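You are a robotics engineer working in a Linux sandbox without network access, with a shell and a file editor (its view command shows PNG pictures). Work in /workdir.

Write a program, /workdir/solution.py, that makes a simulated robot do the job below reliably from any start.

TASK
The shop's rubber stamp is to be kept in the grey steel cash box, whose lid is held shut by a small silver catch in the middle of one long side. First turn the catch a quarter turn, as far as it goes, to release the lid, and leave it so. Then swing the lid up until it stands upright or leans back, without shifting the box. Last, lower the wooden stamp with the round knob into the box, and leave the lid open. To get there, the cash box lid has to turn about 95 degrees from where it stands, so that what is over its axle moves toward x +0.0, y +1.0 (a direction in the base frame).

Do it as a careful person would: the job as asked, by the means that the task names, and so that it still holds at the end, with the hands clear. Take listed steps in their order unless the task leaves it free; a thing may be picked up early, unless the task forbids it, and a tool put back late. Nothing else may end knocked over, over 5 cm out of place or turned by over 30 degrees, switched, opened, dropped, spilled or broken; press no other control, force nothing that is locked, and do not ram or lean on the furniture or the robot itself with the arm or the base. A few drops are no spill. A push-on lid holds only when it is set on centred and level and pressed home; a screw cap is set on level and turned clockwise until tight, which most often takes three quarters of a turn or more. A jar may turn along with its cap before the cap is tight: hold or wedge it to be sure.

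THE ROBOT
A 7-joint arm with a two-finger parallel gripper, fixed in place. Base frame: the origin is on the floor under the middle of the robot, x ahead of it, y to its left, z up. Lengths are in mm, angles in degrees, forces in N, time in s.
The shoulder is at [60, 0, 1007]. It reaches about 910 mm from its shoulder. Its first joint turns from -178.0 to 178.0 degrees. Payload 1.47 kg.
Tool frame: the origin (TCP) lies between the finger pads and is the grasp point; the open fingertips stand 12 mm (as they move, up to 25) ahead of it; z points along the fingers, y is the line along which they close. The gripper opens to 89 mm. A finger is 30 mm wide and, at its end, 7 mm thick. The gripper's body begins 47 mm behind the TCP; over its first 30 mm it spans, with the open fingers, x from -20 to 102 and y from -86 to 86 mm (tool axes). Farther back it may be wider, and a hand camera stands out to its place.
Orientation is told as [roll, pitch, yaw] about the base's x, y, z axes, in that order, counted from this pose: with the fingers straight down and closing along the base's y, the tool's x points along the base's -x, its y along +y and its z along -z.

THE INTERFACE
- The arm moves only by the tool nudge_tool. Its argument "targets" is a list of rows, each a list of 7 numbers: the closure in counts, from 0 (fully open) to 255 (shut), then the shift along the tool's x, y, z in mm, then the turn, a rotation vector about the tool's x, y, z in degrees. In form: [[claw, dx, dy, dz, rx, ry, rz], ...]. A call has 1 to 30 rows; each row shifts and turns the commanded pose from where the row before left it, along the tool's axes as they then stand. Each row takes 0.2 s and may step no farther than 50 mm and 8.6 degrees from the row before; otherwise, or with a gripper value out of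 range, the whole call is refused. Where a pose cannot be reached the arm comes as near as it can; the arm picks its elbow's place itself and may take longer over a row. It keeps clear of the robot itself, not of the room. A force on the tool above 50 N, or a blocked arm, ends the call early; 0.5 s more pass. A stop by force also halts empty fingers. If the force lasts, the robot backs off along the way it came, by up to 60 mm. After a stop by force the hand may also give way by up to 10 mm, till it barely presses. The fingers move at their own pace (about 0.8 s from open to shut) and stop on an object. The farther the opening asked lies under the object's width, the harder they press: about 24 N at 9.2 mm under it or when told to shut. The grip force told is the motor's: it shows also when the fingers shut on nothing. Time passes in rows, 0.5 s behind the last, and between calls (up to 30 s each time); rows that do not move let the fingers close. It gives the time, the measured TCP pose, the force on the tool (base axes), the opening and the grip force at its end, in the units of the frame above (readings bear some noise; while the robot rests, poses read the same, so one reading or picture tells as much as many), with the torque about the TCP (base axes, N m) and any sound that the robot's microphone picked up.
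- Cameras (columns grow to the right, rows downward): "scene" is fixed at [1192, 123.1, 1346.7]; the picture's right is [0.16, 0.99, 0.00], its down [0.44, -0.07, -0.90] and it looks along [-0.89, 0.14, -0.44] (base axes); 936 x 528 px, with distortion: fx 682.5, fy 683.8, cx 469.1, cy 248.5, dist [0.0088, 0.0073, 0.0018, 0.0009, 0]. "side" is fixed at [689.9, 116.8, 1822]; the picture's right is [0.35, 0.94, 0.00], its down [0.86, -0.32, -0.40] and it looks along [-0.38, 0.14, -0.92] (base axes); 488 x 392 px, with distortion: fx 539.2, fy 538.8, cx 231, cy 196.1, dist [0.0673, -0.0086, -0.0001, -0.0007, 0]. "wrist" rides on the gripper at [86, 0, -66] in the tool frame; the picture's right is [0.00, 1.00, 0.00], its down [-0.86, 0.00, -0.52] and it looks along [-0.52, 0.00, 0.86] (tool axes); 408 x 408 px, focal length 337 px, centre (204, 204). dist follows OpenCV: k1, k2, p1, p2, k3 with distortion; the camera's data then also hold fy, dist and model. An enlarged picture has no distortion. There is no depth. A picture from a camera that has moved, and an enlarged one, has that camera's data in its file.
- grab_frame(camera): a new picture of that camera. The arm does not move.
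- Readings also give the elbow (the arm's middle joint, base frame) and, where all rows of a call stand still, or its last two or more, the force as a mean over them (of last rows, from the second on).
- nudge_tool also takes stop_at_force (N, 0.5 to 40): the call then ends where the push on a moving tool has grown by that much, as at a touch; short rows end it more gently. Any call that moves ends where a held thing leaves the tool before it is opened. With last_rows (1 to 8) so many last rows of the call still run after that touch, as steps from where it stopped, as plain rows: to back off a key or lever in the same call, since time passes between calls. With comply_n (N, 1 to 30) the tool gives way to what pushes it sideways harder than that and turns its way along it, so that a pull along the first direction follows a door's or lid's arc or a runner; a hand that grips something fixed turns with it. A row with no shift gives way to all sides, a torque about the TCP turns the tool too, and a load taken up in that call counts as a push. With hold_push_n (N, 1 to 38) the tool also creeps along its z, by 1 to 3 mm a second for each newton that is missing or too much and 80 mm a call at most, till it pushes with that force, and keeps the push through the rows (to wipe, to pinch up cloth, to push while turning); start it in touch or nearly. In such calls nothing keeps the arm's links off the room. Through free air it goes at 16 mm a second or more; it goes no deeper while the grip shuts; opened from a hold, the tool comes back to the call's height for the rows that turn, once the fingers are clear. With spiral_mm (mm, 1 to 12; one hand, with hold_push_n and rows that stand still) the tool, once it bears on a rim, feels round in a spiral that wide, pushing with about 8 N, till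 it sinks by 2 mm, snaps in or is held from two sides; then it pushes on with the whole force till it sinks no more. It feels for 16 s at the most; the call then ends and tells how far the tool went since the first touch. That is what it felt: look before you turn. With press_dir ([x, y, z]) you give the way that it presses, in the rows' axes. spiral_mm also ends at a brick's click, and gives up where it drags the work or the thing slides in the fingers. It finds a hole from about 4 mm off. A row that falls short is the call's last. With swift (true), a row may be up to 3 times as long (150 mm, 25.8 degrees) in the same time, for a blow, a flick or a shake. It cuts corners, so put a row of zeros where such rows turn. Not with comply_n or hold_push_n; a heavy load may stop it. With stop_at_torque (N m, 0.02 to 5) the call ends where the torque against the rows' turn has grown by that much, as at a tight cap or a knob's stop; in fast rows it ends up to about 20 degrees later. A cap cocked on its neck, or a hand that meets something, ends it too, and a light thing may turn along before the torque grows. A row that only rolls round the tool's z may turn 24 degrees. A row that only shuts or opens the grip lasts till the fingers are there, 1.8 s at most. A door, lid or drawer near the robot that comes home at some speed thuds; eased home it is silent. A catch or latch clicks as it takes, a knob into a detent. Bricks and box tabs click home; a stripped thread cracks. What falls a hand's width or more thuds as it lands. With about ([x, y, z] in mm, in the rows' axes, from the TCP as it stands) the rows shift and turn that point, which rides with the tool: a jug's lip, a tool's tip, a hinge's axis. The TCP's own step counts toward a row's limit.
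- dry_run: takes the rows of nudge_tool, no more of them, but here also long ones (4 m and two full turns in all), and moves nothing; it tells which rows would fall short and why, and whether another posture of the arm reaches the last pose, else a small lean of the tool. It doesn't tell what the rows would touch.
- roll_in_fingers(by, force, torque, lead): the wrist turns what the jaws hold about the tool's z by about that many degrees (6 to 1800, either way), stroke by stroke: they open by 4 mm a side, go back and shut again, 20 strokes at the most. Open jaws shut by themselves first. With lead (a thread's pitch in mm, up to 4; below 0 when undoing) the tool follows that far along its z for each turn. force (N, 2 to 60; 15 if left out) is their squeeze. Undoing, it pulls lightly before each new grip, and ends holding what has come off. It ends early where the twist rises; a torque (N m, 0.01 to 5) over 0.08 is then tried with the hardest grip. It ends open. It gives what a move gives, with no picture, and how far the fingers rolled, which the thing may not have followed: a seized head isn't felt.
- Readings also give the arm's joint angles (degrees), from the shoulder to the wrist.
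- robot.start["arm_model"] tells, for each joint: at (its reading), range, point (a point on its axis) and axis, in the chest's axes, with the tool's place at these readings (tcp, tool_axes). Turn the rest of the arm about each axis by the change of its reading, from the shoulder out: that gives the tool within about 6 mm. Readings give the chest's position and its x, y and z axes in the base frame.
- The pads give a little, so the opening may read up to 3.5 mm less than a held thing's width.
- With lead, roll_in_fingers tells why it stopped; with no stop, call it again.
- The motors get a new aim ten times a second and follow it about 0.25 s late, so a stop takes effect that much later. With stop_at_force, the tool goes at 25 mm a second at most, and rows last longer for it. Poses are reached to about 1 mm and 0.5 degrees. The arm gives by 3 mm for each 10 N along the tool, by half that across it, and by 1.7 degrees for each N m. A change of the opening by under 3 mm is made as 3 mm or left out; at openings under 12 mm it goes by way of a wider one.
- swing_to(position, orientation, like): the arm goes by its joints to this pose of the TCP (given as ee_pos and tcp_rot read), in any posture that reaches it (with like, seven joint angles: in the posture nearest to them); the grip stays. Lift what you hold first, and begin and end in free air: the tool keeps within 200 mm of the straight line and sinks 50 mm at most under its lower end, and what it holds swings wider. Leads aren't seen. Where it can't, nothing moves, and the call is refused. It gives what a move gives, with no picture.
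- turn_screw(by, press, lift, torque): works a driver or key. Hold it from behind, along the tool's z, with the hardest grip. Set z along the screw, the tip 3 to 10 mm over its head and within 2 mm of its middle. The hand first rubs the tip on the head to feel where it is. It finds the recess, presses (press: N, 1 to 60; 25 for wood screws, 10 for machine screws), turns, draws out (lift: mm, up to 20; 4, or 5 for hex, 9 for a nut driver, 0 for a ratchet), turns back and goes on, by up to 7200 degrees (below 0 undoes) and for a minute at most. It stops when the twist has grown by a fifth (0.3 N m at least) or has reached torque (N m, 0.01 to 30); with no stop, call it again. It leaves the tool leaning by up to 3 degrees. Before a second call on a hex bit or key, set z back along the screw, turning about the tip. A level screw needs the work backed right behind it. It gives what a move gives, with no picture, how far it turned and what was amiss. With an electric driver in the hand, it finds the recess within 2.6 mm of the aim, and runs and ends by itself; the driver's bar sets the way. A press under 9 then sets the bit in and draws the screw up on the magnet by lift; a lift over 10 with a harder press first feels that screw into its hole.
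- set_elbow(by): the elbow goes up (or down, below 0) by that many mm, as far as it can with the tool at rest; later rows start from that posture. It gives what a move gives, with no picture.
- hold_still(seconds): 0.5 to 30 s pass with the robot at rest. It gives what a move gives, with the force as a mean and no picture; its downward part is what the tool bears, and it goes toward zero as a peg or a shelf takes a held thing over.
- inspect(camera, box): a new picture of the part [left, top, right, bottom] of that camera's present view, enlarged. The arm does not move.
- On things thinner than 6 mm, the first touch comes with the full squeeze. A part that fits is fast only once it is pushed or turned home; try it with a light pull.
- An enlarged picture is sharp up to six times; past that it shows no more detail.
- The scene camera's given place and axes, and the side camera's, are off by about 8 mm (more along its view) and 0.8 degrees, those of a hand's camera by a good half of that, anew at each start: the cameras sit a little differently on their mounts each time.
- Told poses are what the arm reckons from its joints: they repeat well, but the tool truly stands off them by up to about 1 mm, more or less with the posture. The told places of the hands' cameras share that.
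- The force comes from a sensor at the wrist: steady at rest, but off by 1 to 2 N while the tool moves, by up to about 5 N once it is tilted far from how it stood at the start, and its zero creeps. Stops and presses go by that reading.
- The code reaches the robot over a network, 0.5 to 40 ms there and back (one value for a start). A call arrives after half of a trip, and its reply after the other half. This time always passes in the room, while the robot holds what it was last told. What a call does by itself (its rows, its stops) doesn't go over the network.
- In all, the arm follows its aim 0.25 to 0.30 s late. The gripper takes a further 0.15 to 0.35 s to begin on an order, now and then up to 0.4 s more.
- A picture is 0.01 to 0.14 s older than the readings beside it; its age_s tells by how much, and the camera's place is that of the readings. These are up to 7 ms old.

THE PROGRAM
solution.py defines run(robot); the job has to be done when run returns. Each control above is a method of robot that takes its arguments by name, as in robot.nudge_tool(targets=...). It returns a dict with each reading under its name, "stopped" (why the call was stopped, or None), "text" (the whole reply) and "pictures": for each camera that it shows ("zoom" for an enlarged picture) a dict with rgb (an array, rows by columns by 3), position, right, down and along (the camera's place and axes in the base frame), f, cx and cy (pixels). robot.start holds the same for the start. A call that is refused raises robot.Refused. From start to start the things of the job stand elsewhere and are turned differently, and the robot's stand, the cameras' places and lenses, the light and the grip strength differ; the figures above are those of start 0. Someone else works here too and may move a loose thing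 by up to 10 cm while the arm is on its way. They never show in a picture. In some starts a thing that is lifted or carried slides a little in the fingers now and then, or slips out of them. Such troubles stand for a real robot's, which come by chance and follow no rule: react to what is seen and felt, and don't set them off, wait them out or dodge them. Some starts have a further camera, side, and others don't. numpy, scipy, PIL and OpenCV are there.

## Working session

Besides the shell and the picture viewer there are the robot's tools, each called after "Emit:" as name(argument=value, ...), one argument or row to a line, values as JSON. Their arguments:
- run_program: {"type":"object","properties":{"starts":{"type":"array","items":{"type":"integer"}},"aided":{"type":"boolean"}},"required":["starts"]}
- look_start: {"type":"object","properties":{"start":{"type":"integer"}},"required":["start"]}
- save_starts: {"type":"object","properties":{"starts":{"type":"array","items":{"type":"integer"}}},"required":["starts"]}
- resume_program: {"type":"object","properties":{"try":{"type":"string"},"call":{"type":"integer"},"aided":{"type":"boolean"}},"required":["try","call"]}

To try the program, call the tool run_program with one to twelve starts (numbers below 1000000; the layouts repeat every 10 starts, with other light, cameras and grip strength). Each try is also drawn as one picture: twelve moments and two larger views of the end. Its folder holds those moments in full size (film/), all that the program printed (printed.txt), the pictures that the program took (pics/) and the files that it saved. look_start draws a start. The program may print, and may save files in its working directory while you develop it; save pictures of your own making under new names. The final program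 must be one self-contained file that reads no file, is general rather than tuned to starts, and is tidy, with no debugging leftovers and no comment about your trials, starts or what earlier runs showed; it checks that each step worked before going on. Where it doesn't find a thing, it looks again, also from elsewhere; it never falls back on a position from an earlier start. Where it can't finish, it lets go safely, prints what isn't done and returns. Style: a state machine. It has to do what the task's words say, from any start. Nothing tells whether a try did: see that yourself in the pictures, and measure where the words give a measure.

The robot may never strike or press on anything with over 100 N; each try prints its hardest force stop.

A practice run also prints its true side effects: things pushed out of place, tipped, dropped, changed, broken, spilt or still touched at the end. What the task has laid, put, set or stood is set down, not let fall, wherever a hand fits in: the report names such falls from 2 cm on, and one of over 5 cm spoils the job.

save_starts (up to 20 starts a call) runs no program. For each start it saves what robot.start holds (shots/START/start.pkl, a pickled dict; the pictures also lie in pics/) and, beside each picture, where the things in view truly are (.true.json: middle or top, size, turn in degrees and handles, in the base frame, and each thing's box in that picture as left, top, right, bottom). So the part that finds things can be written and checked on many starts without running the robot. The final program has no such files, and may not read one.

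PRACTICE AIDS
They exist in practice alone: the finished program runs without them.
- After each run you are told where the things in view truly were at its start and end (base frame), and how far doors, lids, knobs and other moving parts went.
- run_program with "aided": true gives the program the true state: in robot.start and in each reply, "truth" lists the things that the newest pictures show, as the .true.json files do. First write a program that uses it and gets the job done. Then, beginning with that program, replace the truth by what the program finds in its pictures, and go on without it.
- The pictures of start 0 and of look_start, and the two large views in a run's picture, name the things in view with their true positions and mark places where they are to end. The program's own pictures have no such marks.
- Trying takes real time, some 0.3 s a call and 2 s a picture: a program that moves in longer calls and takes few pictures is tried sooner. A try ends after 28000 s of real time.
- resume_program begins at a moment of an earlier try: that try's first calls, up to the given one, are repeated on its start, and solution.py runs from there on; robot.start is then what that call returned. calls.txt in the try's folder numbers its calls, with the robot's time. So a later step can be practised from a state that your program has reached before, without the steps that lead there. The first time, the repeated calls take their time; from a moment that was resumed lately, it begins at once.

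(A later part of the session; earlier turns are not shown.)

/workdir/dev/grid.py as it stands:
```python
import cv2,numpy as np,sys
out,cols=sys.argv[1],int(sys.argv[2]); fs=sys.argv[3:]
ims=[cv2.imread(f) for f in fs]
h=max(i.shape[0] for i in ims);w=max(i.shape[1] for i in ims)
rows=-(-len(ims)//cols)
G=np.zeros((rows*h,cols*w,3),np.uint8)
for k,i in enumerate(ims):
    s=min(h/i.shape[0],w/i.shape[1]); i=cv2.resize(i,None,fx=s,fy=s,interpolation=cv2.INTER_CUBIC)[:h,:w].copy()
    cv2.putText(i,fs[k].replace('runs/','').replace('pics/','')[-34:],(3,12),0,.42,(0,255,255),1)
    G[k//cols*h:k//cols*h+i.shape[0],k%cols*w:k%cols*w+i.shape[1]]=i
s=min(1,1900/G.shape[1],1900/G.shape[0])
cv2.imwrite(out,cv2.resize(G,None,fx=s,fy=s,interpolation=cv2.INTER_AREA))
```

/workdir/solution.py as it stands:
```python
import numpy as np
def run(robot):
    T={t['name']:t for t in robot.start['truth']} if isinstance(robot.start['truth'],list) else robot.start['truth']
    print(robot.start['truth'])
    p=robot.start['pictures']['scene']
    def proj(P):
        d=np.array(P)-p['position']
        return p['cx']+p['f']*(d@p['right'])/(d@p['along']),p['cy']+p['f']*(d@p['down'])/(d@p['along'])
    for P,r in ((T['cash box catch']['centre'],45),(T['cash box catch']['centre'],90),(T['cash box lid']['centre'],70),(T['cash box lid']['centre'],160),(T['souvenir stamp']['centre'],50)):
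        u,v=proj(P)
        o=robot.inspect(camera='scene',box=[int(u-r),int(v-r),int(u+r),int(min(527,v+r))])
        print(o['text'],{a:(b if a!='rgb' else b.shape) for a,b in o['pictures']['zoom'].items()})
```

```bash
cd /workdir; cat > dev/base.py <<'E'
import numpy as np, pickle
from scipy.spatial.transform import Rotation as Rot
R0=np.diag([-1.,1,-1])
def rot(ax,d): return Rot.from_rotvec(np.radians(d)*np.array(ax,float)).as_matrix()
X,Y,Z=np.eye(3)
FRONT=np.array([Z,X,Y]).T
def tilted(a): return rot(X,-a)@FRONT
class Arm:
    def __init__(s,robot):
        s.r=robot; s.claw=0; s.log=[]; s.note(robot.start); s.sync()
    def note(s,o):
        s.o=o; s.p=np.array(o['ee_pos']); s.R=Rot.from_euler('xyz',o['tcp_rot'],degrees=True).as_matrix()@R0
        print('  t',o['time_s'],o['ee_pos'],o['tcp_rot'],'F',o['wrist_force'],'T',o['torque'],'w',o['grip_width'],o['finger_force'],'q',o['joint angles'],'el',o['elbow'],o['stopped'],{k:v for k,v in o.items() if k not in s.r.start})
        return o
    def sync(s): s.cp,s.cR=s.p.copy(),s.R.copy()
    def swing(s,p,R,like=None):
        kw={} if like is None else {'like':like}
        s.note(s.r.swing_to(position=list(map(float,p)),orientation=Rot.from_matrix(R@R0).as_euler('xyz',degrees=True).tolist(),**kw)); s.sync()
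    def path(s,poses,step=30,turn=8,claw=None,tail=0,**kw):
        if claw is not None: s.claw=claw
        rows=[];p0,Ra=s.cp,s.cR
        for p,R in poses:
            rv=Rot.from_matrix(Ra.T@R).as_rotvec()
            n=max(1,int(np.ceil(max(np.linalg.norm(p-p0)/step,np.degrees(np.linalg.norm(rv))/turn))))
            for i in range(n):
                rows.append([s.claw,*(Ra.T@(p-p0)/n),*np.degrees(rv/n)]); Ra=Ra@Rot.from_rotvec(rv/n).as_matrix()
            p0=p
        rows+=[[s.claw,0,0,0,0,0,0]]*tail
        for i in range(0,len(rows),30):
            o=s.note(s.r.nudge_tool(targets=[[float(v) for v in r] for r in rows[i:i+30]],**kw))
            if o['stopped']: s.sync(); return o
        s.cp,s.cR=p0,Ra
        print('   err',(s.p-s.cp).round(2),np.degrees(Rot.from_matrix(s.R@s.cR.T).as_rotvec()).round(2))
        return o
    def go(s,p,R,**kw): return s.path([(np.array(p,float),R)],**kw)
    def pic(s,cam='wrist',box=None):
        o=s.r.grab_frame(camera=cam) if box is None else s.r.inspect(camera=cam,box=box)
        p=list(o['pictures'].values())[0]
        s.log.append(dict(pic=p,cam=cam,p=s.p,R=s.R,w=s.o['grip_width'],truth=o.get('truth')))
        pickle.dump(s.log,open('log.pkl','wb'))
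        return o
    def zoom(s,cam,P,r):
        p=s.r.start['pictures'][cam]; d=np.array(P)-p['position']
        u,v=p['cx']+p['f']*(d@p['right'])/(d@p['along']),p['cy']+p['f']*(d@p['down'])/(d@p['along'])
        h,w=p['rgb'].shape[:2]
        o=s.pic(cam,[int(max(0,u-r)),int(max(0,v-r)),int(min(w,u+r)),int(min(h,v+r))])
        print([(t['name'],t.get('now'),t.get('pivot',t['centre'])) for t in o.get('truth',[])])
def boxframe(truth):
    T={t['name']:t for t in truth}
    c,l=np.array(T['cash box catch']['pivot']),np.array(T['cash box lid']['pivot'])
    d=l-c; yaw=np.degrees(np.arctan2(-d[0],d[1])); B=rot(Z,yaw)
    return c-B@[0,-90,36],B,T
E
cat dev/base.py - > solution.py <<'E'
def run(robot):
    a=Arm(robot); O,B,T=boxframe(robot.start['truth'])
    W=lambda *v:O+B@np.array(v,float)
    a.swing(W(-90,-100,380),B@tilted(100),like=[30,0,0,80,0,90,-60]); print(a.o['text'])
    o=a.pic(); print(o['text'],o.keys())
    o=a.go(W(0,-40,280),B@tilted(110)); print(o['text'],o.keys(),o['pictures'].keys()); a.pic()
    a.go(W(0,-190,200),B@tilted(70)); a.pic()
    a.go(W(0,-250,110),B@tilted(25)); a.pic()
    a.go(W(0,-270,36),B@tilted(0)); a.pic()
    a.go(W(0,-180,36),B@tilted(0)); a.pic();a.pic(box=[104,104,304,304])
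    a.go(W(0,-150,36),B@tilted(0),claw=170,tail=4); a.pic()
    a.zoom('scene',W(0,-150,36),110);a.zoom('side',W(0,-150,36),80)
    a.go(W(0,-200,46),B@rot(Y,90)@tilted(0),claw=235,tail=4); a.pic()
    a.zoom('scene',W(0,-200,36),110);a.zoom('side',W(0,-200,36),80)
    a.go(W(0,-200,46),B@rot(Y,90)@tilted(0),claw=0); a.pic()
E
```

```text
(no output)
```

Emit:
run_program(
  starts=[0,7],
  aided=true,
)

```text
start 0: the program ran to its end; ended at 20 s after 23 calls; force stops 0; side effects: none; picture: runs/003_start0/film.png
truly, at the start (base frame, mm): cash box catch middle [563.0, 307.0, 844.0], turned to 0.0 degrees (shut 0.0, open 90.0); cash box lid middle [558.0, 397.0, 876.0], turned to -0.0 degrees (shut 0.0, open 105.0); souvenir stamp middle [339.0, 395.0, 839.0], turned 29.0 degrees
truly, at the end (base frame, mm): cash box catch middle [563.0, 307.0, 844.0], turned to 0.0 degrees (shut 0.0, open 90.0); cash box lid middle [558.0, 397.0, 876.0], turned to -0.0 degrees (shut 0.0, open 105.0); souvenir stamp middle [339.0, 395.0, 839.0], turned 29.0 degrees; cash box middle [560.0, 401.0, 828.0], turned 0.0 degrees; ink pad lid middle [475.0, 612.0, 815.0], turned to -0.0 degrees (shut 0.0, open 120.0); ink pad middle [475.0, 615.0, 806.0], turned 0.0 degrees
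truly, parts that move: cash box catch turns from 0 (shut) to 90 (open) degrees: 0 at the start, 0 to 0 on the way, 0 at the end; cash box lid turns from 0 (shut) to 105 (open) degrees: -0 at the start, -0 to -0 on the way, -0 at the end; ink pad lid turns from 0 (shut) to 120 (open) degrees: -0 at the start, -0 to -0 on the way, -0 at the end; cupboard door turns from 0 (shut) to 108 (open) degrees: 0 at the start, 0 to 0 on the way, 0 at the end
err [-38.3  -8.2  26.3] [ 4.38 -0.43  0.1 ]
  t 13.3 [521.8, 212.1, 868.3] [176.3, 85.8, 86.5] F [0.7, 1.5, -1.2] T [0.17, -0.01, 0.11] w 88.9 0.1 q [1.8, 39.3, -7.8, 117.3, 89.7, 100.1, -156.6] el [286.0, -0.1, 1200.9] None {"joints allow a turn about the tool's z of": [330.0, -10.0]}
   err [-38.2  -7.9  32.3] [ 4.19 -0.26  0.2 ]
  t 14.9 [521.6, 241.9, 871.0] [176.7, 85.6, 86.6] F [0.8, 1.7, -1.0] T [0.15, -0.01, 0.12] w 29.5 0.1 q [5.1, 38.5, -7.0, 118.1, 93.2, 98.1, -156.5] el [283.0, 12.8, 1204.1] None {'mean force': [0.79, 1.82, -1.02], "joints allow a turn about the tool's z of": [330.0, -20.0]}
   err [-38.4  -8.1  35. ] [ 4.39 -0.26 -0.1 ]
[('cash box catch', 0.0, [560.0, 310.0, 836.0]), ('cash box lid', -0.0, [560.0, 486.0, 853.0]), ('souvenir stamp', None, [339.0, 395.0, 839.0]), ('cash box', None, [560.0, 401.0, 828.0]), ('ink pad lid', -0.0, [475.0, 651.0, 809.0]), ('ink pad', None, [475.0, 615.0, 806.0]), ('cupboard door', 0.0, [394.0, 358.0, 458.0])]
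[('cash box catch', 0.0, [560.0, 310.0, 836.0]), ('cash box lid', -0.0, [560.0, 486.0, 853.0]), ('souvenir stamp', None, [339.0, 395.0, 839.0]), ('cash box', None, [560.0, 401.0, 828.0]), ('ink pad lid', -0.0, [475.0, 651.0, 809.0]), ('ink pad', None, [475.0, 615.0, 806.0]), ('cupboard door', 0.0, [394.0, 358.0, 458.0])]
  t 18.6 [522.1, 190.8, 877.0] [-94.2, 0.0, -179.8] F [0.7, 1.8, -1.0] T [0.15, -0.01, 0.1] w 7.2 0.1 q [0.5, 38.3, -9.5, 117.2, 87.7, 102.1, -65.5] el [281.9, -7.2, 1205.3] None {'mean force': [0.56, 1.66, -0.94], "joints allow a turn about the tool's z of": [240.0, -110.0]}
   err [-37.9  -9.2  31. ] [4.2  0.01 0.2 ]
[('cash box catch', 0.0, [560.0, 310.0, 836.0]), ('cash box lid', -0.0, [560.0, 486.0, 853.0]), ('souvenir stamp', None, [339.0, 395.0, 839.0]), ('cash box', None, [560.0, 401.0, 828.0]), ('ink pad lid', -0.0, [475.0, 651.0, 809.0]), ('ink pad', None, [475.0, 615.0, 806.0])]
[('cash box catch', 0.0, [560.0, 310.0, 836.0]), ('cash box lid', -0.0, [560.0, 486.0, 853.0]), ('souvenir stamp', None, [339.0, 395.0, 839.0]), ('cash box', None, [560.0, 401.0, 828.0]), ('ink pad lid', -0.0, [475.0, 651.0, 809.0]), ('ink pad', None, [475.0, 615.0, 806.0])]
  t 20.2 [522.1, 190.8, 877.0] [-94.2, 0.0, -179.8] F [0.5, 1.7, -1.0] T [0.14, -0.01, 0.07] w 88.9 0.1 q [0.5, 38.3, -9.5, 117.2, 87.7, 102.1, -65.5] el [281.9, -7.2, 1205.3] None {'mean force': [0.62, 1.72, -0.95], "joints allow a turn about the tool's z of": [240.0, -110.0]}
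   err [-37.9  -9.2  31. ] [4.2  0.01 0.2 ]

start 7: the program ran to its end; ended at 19 s after 23 calls; force stops 0; side effects: none; picture: runs/003_start7/film.png
truly, at the start (base frame, mm): cash box catch middle [468.0, 368.0, 844.0], turned to 0.0 degrees (shut 0.0, open 90.0); cash box lid middle [473.0, 458.0, 876.0], turned to -0.0 degrees (shut 0.0, open 105.0); souvenir stamp middle [219.0, 460.0, 839.0], turned -17.0 degrees
truly, at the end (base frame, mm): cash box catch middle [468.0, 368.0, 844.0], turned to 0.0 degrees (shut 0.0, open 90.0); cash box lid middle [473.0, 458.0, 876.0], turned to -0.0 degrees (shut 0.0, open 105.0); souvenir stamp middle [219.0, 460.0, 839.0], turned -17.0 degrees; cash box middle [475.0, 462.0, 828.0], turned -6.0 degrees; ink pad lid middle [425.0, 662.0, 815.0], turned to -0.0 degrees (shut 0.0, open 120.0); ink pad middle [425.0, 665.0, 806.0], turned 0.0 degrees
truly, parts that move: cash box catch turns from 0 (shut) to 90 (open) degrees: 0 at the start, 0 to 0 on the way, 0 at the end; cash box lid turns from 0 (shut) to 105 (open) degrees: -0 at the start, -0 to -0 on the way, -0 at the end; ink pad lid turns from 0 (shut) to 120 (open) degrees: -0 at the start, -0 to -0 on the way, -0 at the end; cupboard door turns from 0 (shut) to 108 (open) degrees: 0 at the start, 0 to 0 on the way, 0 at the end
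 0.19] w 88.8 0.1 q [33.8, 30.7, -27.5, 142.0, 109.3, 102.9, -165.9] el [230.8, 86.1, 1235.0] None {"joints allow a turn about the tool's z of": [340.0, -10.0]}
   err [-29.62  -2.19  24.4 ] [ 2.99 -0.2   0.16]
  t 13.1 [428.8, 309.7, 862.2] [-177.6, 86.9, 85.9] F [0.7, -1.4, -0.2] T [0.13, 0.12, 0.2] w 29.6 0.0 q [35.9, 30.2, -24.6, 140.9, 113.8, 100.0, -164.9] el [226.0, 93.0, 1236.1] None {'mean force': [0.88, -1.19, -0.23], "joints allow a turn about the tool's z of": [340.0, -10.0]}
   err [-29.35  -2.69  26.2 ] [ 3.09 -0.22  0.06]
[('cash box catch', 0.0, [465.0, 372.0, 836.0]), ('cash box lid', -0.0, [485.0, 546.0, 853.0]), ('souvenir stamp', None, [219.0, 460.0, 839.0]), ('cash box', None, [475.0, 462.0, 828.0]), ('ink pad lid', -0.0, [425.0, 701.0, 809.0]), ('ink pad', None, [425.0, 665.0, 806.0]), ('cupboard door', 0.0, [344.0, 408.0, 458.0]), ('writing board', None, [195.0, 670.0, 801.0])]
[('cash box catch', 0.0, [465.0, 372.0, 836.0]), ('cash box lid', -0.0, [485.0, 546.0, 853.0]), ('souvenir stamp', None, [219.0, 460.0, 839.0]), ('cash box', None, [475.0, 462.0, 828.0]), ('ink pad lid', -0.0, [425.0, 701.0, 809.0]), ('ink pad', None, [425.0, 665.0, 806.0]), ('cupboard door', 0.0, [344.0, 408.0, 458.0]), ('writing board', None, [195.0, 670.0, 801.0])]
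  t 17.0 [422.4, 258.9, 868.8] [-93.2, 0.0, 173.3] F [0.5, -0.9, -0.4] T [0.16, 0.12, 0.18] w 7.2 0.1 q [26.9, 27.7, -24.5, 143.4, 104.5, 101.5, -76.6] el [229.2, 61.0, 1244.0] None {'mean force': [0.48, -1.11, -0.38], "joints allow a turn about the tool's z of": [250.0, -100.0]}
   err [-30.04  -3.82  22.8 ] [ 3.18 -0.37 -0.14]
[('cash box catch', 0.0, [465.0, 372.0, 836.0]), ('cash box lid', -0.0, [485.0, 546.0, 853.0]), ('souvenir stamp', None, [219.0, 460.0, 839.0]), ('cash box', None, [475.0, 462.0, 828.0]), ('ink pad lid', -0.0, [425.0, 701.0, 809.0]), ('ink pad', None, [425.0, 665.0, 806.0])]
[('cash box catch', 0.0, [465.0, 372.0, 836.0]), ('cash box lid', -0.0, [485.0, 546.0, 853.0]), ('souvenir stamp', None, [219.0, 460.0, 839.0]), ('cash box', None, [475.0, 462.0, 828.0]), ('ink pad lid', -0.0, [425.0, 701.0, 809.0]), ('ink pad', None, [425.0, 665.0, 806.0])]
  t 18.8 [422.4, 258.9, 868.8] [-93.2, 0.0, 173.3] F [0.7, -1.0, -0.5] T [0.18, 0.12, 0.21] w 88.8 0.1 q [26.9, 27.7, -24.5, 143.4, 104.5, 101.5, -76.6] el [229.2, 61.0, 1244.0] None {'mean force': [0.49, -1.08, -0.45], "joints allow a turn about the tool's z of": [250.0, -100.0]}
   err [-30.04  -3.82  22.8 ] [ 3.18 -0.37 -0.14]
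```

```bash
cd /workdir; cut -c1-330 runs/003_start0/printed.txt | head -70; cat runs/003_start0/calls.txt; ls runs/003_start0 runs/003_start0/pics; python3 dev/grid.py dev/g.png 4 runs/003_start0/pics/*wrist.png
```

```text
  t 0.0 [391.3, -20.3, 1212.7] [-0.1, 0.0, 0.0] F [0.0, 0.0, 0.0] T [0.0, 0.0, 0.0] w 88.9 0.2 q [-99.2, -49.6, 42.6, 92.8, 37.3, 121.8, 133.5] el [127.1, 190.2, 1226.1] None {}
  t 4.4 [469.4, 300.7, 1179.9] [-0.1, -9.9, -89.9] F [0.1, -0.4, 0.3] T [0.07, 0.02, -0.01] w 88.9 0.0 q [41.6, 20.1, -1.9, 54.3, -7.5, 111.9, -52.7] el [173.0, 98.2, 1264.1] None {}
time_s: 4.4
ee_pos: [469.4, 300.7, 1179.9]
tcp_rot: [-0.1, -9.9, -89.9]
wrist_force: [0.1, -0.4, 0.3]
torque: [0.07, 0.02, -0.01]
grip_width: 88.9
finger_force: 0.0
joint angles: [41.6, 20.1, -1.9, 54.3, -7.5, 111.9, -52.7]
elbow: [173.0, 98.2, 1264.1]
chest position: [0.1, 0.3, 1007.0]
chest axes: [[1.0, 0.0001, 0.0], [-0.0001, 1.0, 0.0], [0.0, 0.0, 1.0]]
taken dict_keys(['stopped', 'text', 'taken', 'truth', 'pictures'])
  t 6.3 [521.6, 333.5, 1122.1] [0.0, -15.7, -90.0] F [0.2, 0.2, 0.3] T [-0.01, 0.02, -0.01] w 88.9 0.1 q [42.5, 47.5, -3.6, 19.4, -11.1, 122.8, -55.3] el [248.1, 167.9, 1165.9] None {'out of reach, approached as far as the arm can': 'row 3 (row 3: the arm is stretched; short by 4.0 mm and 0.0 degrees)', "joints allow a turn abou
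   err [-38.4 -26.5  42.1] [4.3 0.  0. ]
time_s: 6.3
ee_pos: [521.6, 333.5, 1122.1]
tcp_rot: [0.0, -15.7, -90.0]
wrist_force: [0.2, 0.2, 0.3]
torque: [-0.01, 0.02, -0.01]
grip_width: 88.9
finger_force: 0.1
joint angles: [42.5, 47.5, -3.6, 19.4, -11.1, 122.8, -55.3]
elbow: [248.1, 167.9, 1165.9]
out of reach, approached as far as the arm can: row 3 (row 3: the arm is stretched; short by 4.0 mm and 0.0 degrees)
joints allow a turn about the tool's z of: [240.0, -120.0]
chest position: [0.1, 0.3, 1007.0]
chest axes: [[1.0, 0.0, 0.0], [0.0, 1.0, 0.0], [0.0, 0.0, 1.0]] dict_keys(['stopped', 'text', 'time_s', 'ee_pos', 'tcp_rot', 'wrist_force', 'torque', 'grip_width', 'finger_force', 'joint angles', 'elbow', 'out of reach, approached as far as the arm can', "joints allow a turn about the tool's z of", 'chest position', 'chest axes'
  t 9.2 [521.9, 189.3, 1031.1] [0.1, 24.3, -89.9] F [0.1, 0.1, -0.3] T [0.01, 0.02, 0.01] w 88.9 0.0 q [20.9, -1.1, -8.4, 111.5, 25.8, 66.3, -87.4] el [105.9, 9.1, 1301.0] None {"joints allow a turn about the tool's z of": [260.0, -80.0]}
   err [-38.1 -20.7  31.1] [ 4.3  -0.09  0.06]
  t 10.9 [521.7, 137.4, 937.4] [0.9, 69.3, -89.0] F [0.3, 1.1, -1.2] T [0.1, 0.02, 0.05] w 88.9 0.0 q [5.7, 16.0, -17.3, 121.7, 71.3, 85.3, -139.0] el [190.0, -3.0, 1275.1] None {"joints allow a turn about the tool's z of": [310.0, -30.0]}
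   err [-38.3 -12.6  27.4] [ 4.3  -0.31  0.17]
  t 12.2 [521.7, 121.8, 862.3] [174.4, 85.6, 84.5] F [0.7, 1.5, -1.0] T [0.14, 0.0, 0.11] w 88.9 0.1 q [-4.7, 43.0, -13.6, 112.7, 81.8, 108.5, -157.2] el [295.2, -31.9, 1187.0] None {"joints allow a turn about the tool's z of": [330.0, -20.0]}
   err [-38.3  -8.2  26.3] [ 4.38 -0.43  0.1 ]
  t 13.3 [521.8, 212.1, 868.3] [176.3, 85.8, 86.5] F [0.7, 1.5, -1.2] T [0.17, -0.01, 0.11] w 88.9 0.1 q [1.8, 39.3, -7.8, 117.3, 89.7, 100.1, -156.6] el [286.0, -0.1, 1200.9] None {"joints allow a turn about the tool's z of": [330.0, -10.0]}
   err [-38.2  -7.9  32.3] [ 4.19 -0.26  0.2 ]
  t 14.9 [521.6, 241.9, 871.0] [176.7, 85.6, 86.6] F [0.8, 1.7, -1.0] T [0.15, -0.01, 0.12] w 29.5 0.1 q [5.1, 38.5, -7.0, 118.1, 93.2, 98.1, -156.5] el [283.0, 12.8, 1204.1] None {'mean force': [0.79, 1.82, -1.02], "joints allow a turn about the tool's z of": [330.0, -20.0]}
   err [-38.4  -8.1  35. ] [ 4.39 -0.26 -0.1 ]
[('cash box catch', 0.0, [560.0, 310.0, 836.0]), ('cash box lid', -0.0, [560.0, 486.0, 853.0]), ('souvenir stamp', None, [339.0, 395.0, 839.0]), ('cash box', None, [560.0, 401.0, 828.0]), ('ink pad lid', -0.0, [475.0, 651.0, 809.0]), ('ink pad', None, [475.0, 615.0, 806.0]), ('cupboard door', 0.0, [394.0, 358.0, 458.0])]
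[('cash box catch', 0.0, [560.0, 310.0, 836.0]), ('cash box lid', -0.0, [560.0, 486.0, 853.0]), ('souvenir stamp', None, [339.0, 395.0, 839.0]), ('cash box', None, [560.0, 401.0, 828.0]), ('ink pad lid', -0.0, [475.0, 651.0, 809.0]), ('ink pad', None, [475.0, 615.0, 806.0]), ('cupboard door', 0.0, [394.0, 358.0, 458.0])]
  t 18.6 [522.1, 190.8, 877.0] [-94.2, 0.0, -179.8] F [0.7, 1.8, -1.0] T [0.15, -0.01, 0.1] w 7.2 0.1 q [0.5, 38.3, -9.5, 117.2, 87.7, 102.1, -65.5] el [281.9, -7.2, 1205.3] None {'mean force': [0.56, 1.66, -0.94], "joints allow a turn about the tool's z of": [240.0, -110.0]}
   err [-37.9  -9.2  31. ] [4.2  0.01 0.2 ]
[('cash box catch', 0.0, [560.0, 310.0, 836.0]), ('cash box lid', -0.0, [560.0, 486.0, 853.0]), ('souvenir stamp', None, [339.0, 395.0, 839.0]), ('cash box', None, [560.0, 401.0, 828.0]), ('ink pad lid', -0.0, [475.0, 651.0, 809.0]), ('ink pad', None, [475.0, 615.0, 806.0])]
[('cash box catch', 0.0, [560.0, 310.0, 836.0]), ('cash box lid', -0.0, [560.0, 486.0, 853.0]), ('souvenir stamp', None, [339.0, 395.0, 839.0]), ('cash box', None, [560.0, 401.0, 828.0]), ('ink pad lid', -0.0, [475.0, 651.0, 809.0]), ('ink pad', None, [475.0, 615.0, 806.0])]
  t 20.2 [522.1, 190.8, 877.0] [-94.2, 0.0, -179.8] F [0.5, 1.7, -1.0] T [0.14, -0.01, 0.07] w 88.9 0.1 q [0.5, 38.3, -9.5, 117.2, 87.7, 102.1, -65.5] el [281.9, -7.2, 1205.3] None {'mean force': [0.62, 1.72, -0.95], "joints allow a turn about the tool's z of": [240.0, -110.0]}
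   err [-37.9  -9.2  31. ] [4.2  0.01 0.2 ]
1 4.4 s swing_to
2 4.4 s grab_frame
3 6.3 s nudge_tool
4 6.3 s grab_frame
5 9.2 s nudge_tool
6 9.2 s grab_frame
7 10.9 s nudge_tool
8 10.9 s grab_frame
9 12.2 s nudge_tool
10 12.2 s grab_frame
11 13.3 s nudge_tool
12 13.3 s grab_frame
13 13.3 s inspect
14 14.9 s nudge_tool
15 14.9 s grab_frame
16 14.9 s inspect
17 14.9 s inspect
18 18.6 s nudge_tool
19 18.6 s grab_frame
20 18.6 s inspect
21 18.7 s inspect
22 20.2 s nudge_tool
23 20.2 s grab_frame
runs/003_start0:
calls.txt
film
film.png
log.pkl
pics
printed.txt
solution.py

runs/003_start0/pics:
000_scene.json
000_scene.png
000_side.json
000_side.png
000_wrist.json
000_wrist.png
002_wrist.json
002_wrist.png
005_wrist.json
005_wrist.png
007_wrist.json
007_wrist.png
009_wrist.json
009_wrist.png
012_wrist.json
012_wrist.png
014_wrist.json
014_wrist.png
015_zoom.json
015_zoom.png
017_wrist.json
017_wrist.png
018_zoom.json
018_zoom.png
019_zoom.json
019_zoom.png
022_wrist.json
022_wrist.png
023_zoom.json
023_zoom.png
024_zoom.json
024_zoom.png
026_wrist.json
026_wrist.png
```

View /workdir/dev/g.png

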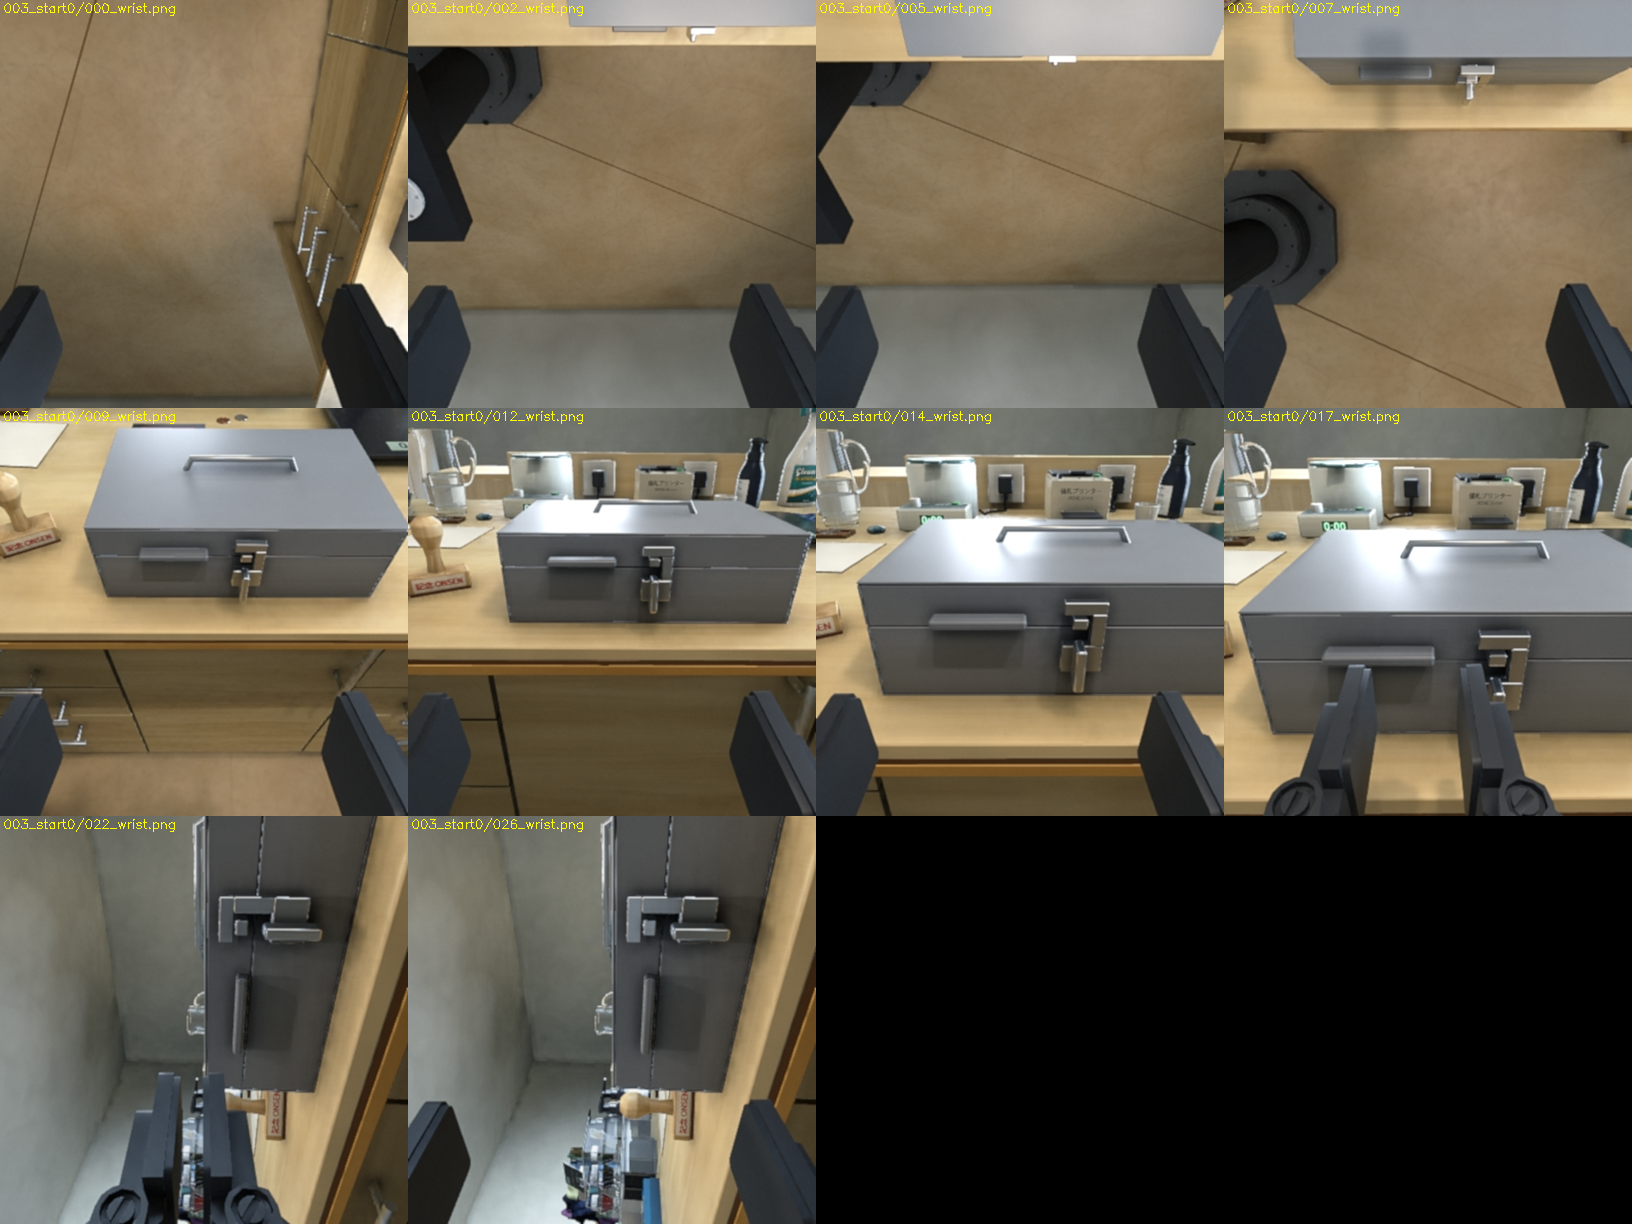

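```bash
cd /workdir; python3 dev/grid.py dev/g.png 2 runs/003_start0/pics/0{18,19,23,24}_zoom.png runs/003_start7/pics/02*zoom.png
sed -i "s/if o\['stopped'\]: s.sync/if o['stopped'] or 'out of reach' in o['text']: s.sync/" dev/base.py
cat dev/base.py - > solution.py <<'E'
def run(robot):
    a=Arm(robot); O,B,T=boxframe(robot.start['truth'])
    W=lambda *v:O+B@np.array(v,float)
    a.swing(W(-90,-100,330),B@tilted(50),like=[20,0,-10,80,40,70,-100])
    o=a.pic()
    a.go(W(0,-150,210),B@tilted(40)); a.pic()
    a.go(W(0,-270,100),B@tilted(10)); a.pic()
    a.go(W(0,-270,36),B@tilted(0)); a.pic()
    a.go(W(0,-180,36),B@tilted(0)); a.pic();a.pic(box=[104,104,304,304])
    a.go(W(0,-150,36),B@tilted(0),claw=170,tail=4); a.pic()
    a.zoom('scene',W(0,-150,36),110);a.zoom('side',W(0,-150,36),80)
    a.go(W(0,-200,36),B@tilted(0),claw=235); 
    a.go(W(0,-200,36),B@rot(Y,90)@tilted(0),claw=235,tail=4); a.pic();a.pic(box=[104,44,304,244])
    a.zoom('scene',W(0,-200,36),110);a.zoom('side',W(0,-200,36),80)
    a.go(W(-57,-170,59),B@rot(Y,90)@tilted(0),claw=170); a.pic()
E
```

```text
(no output)
```

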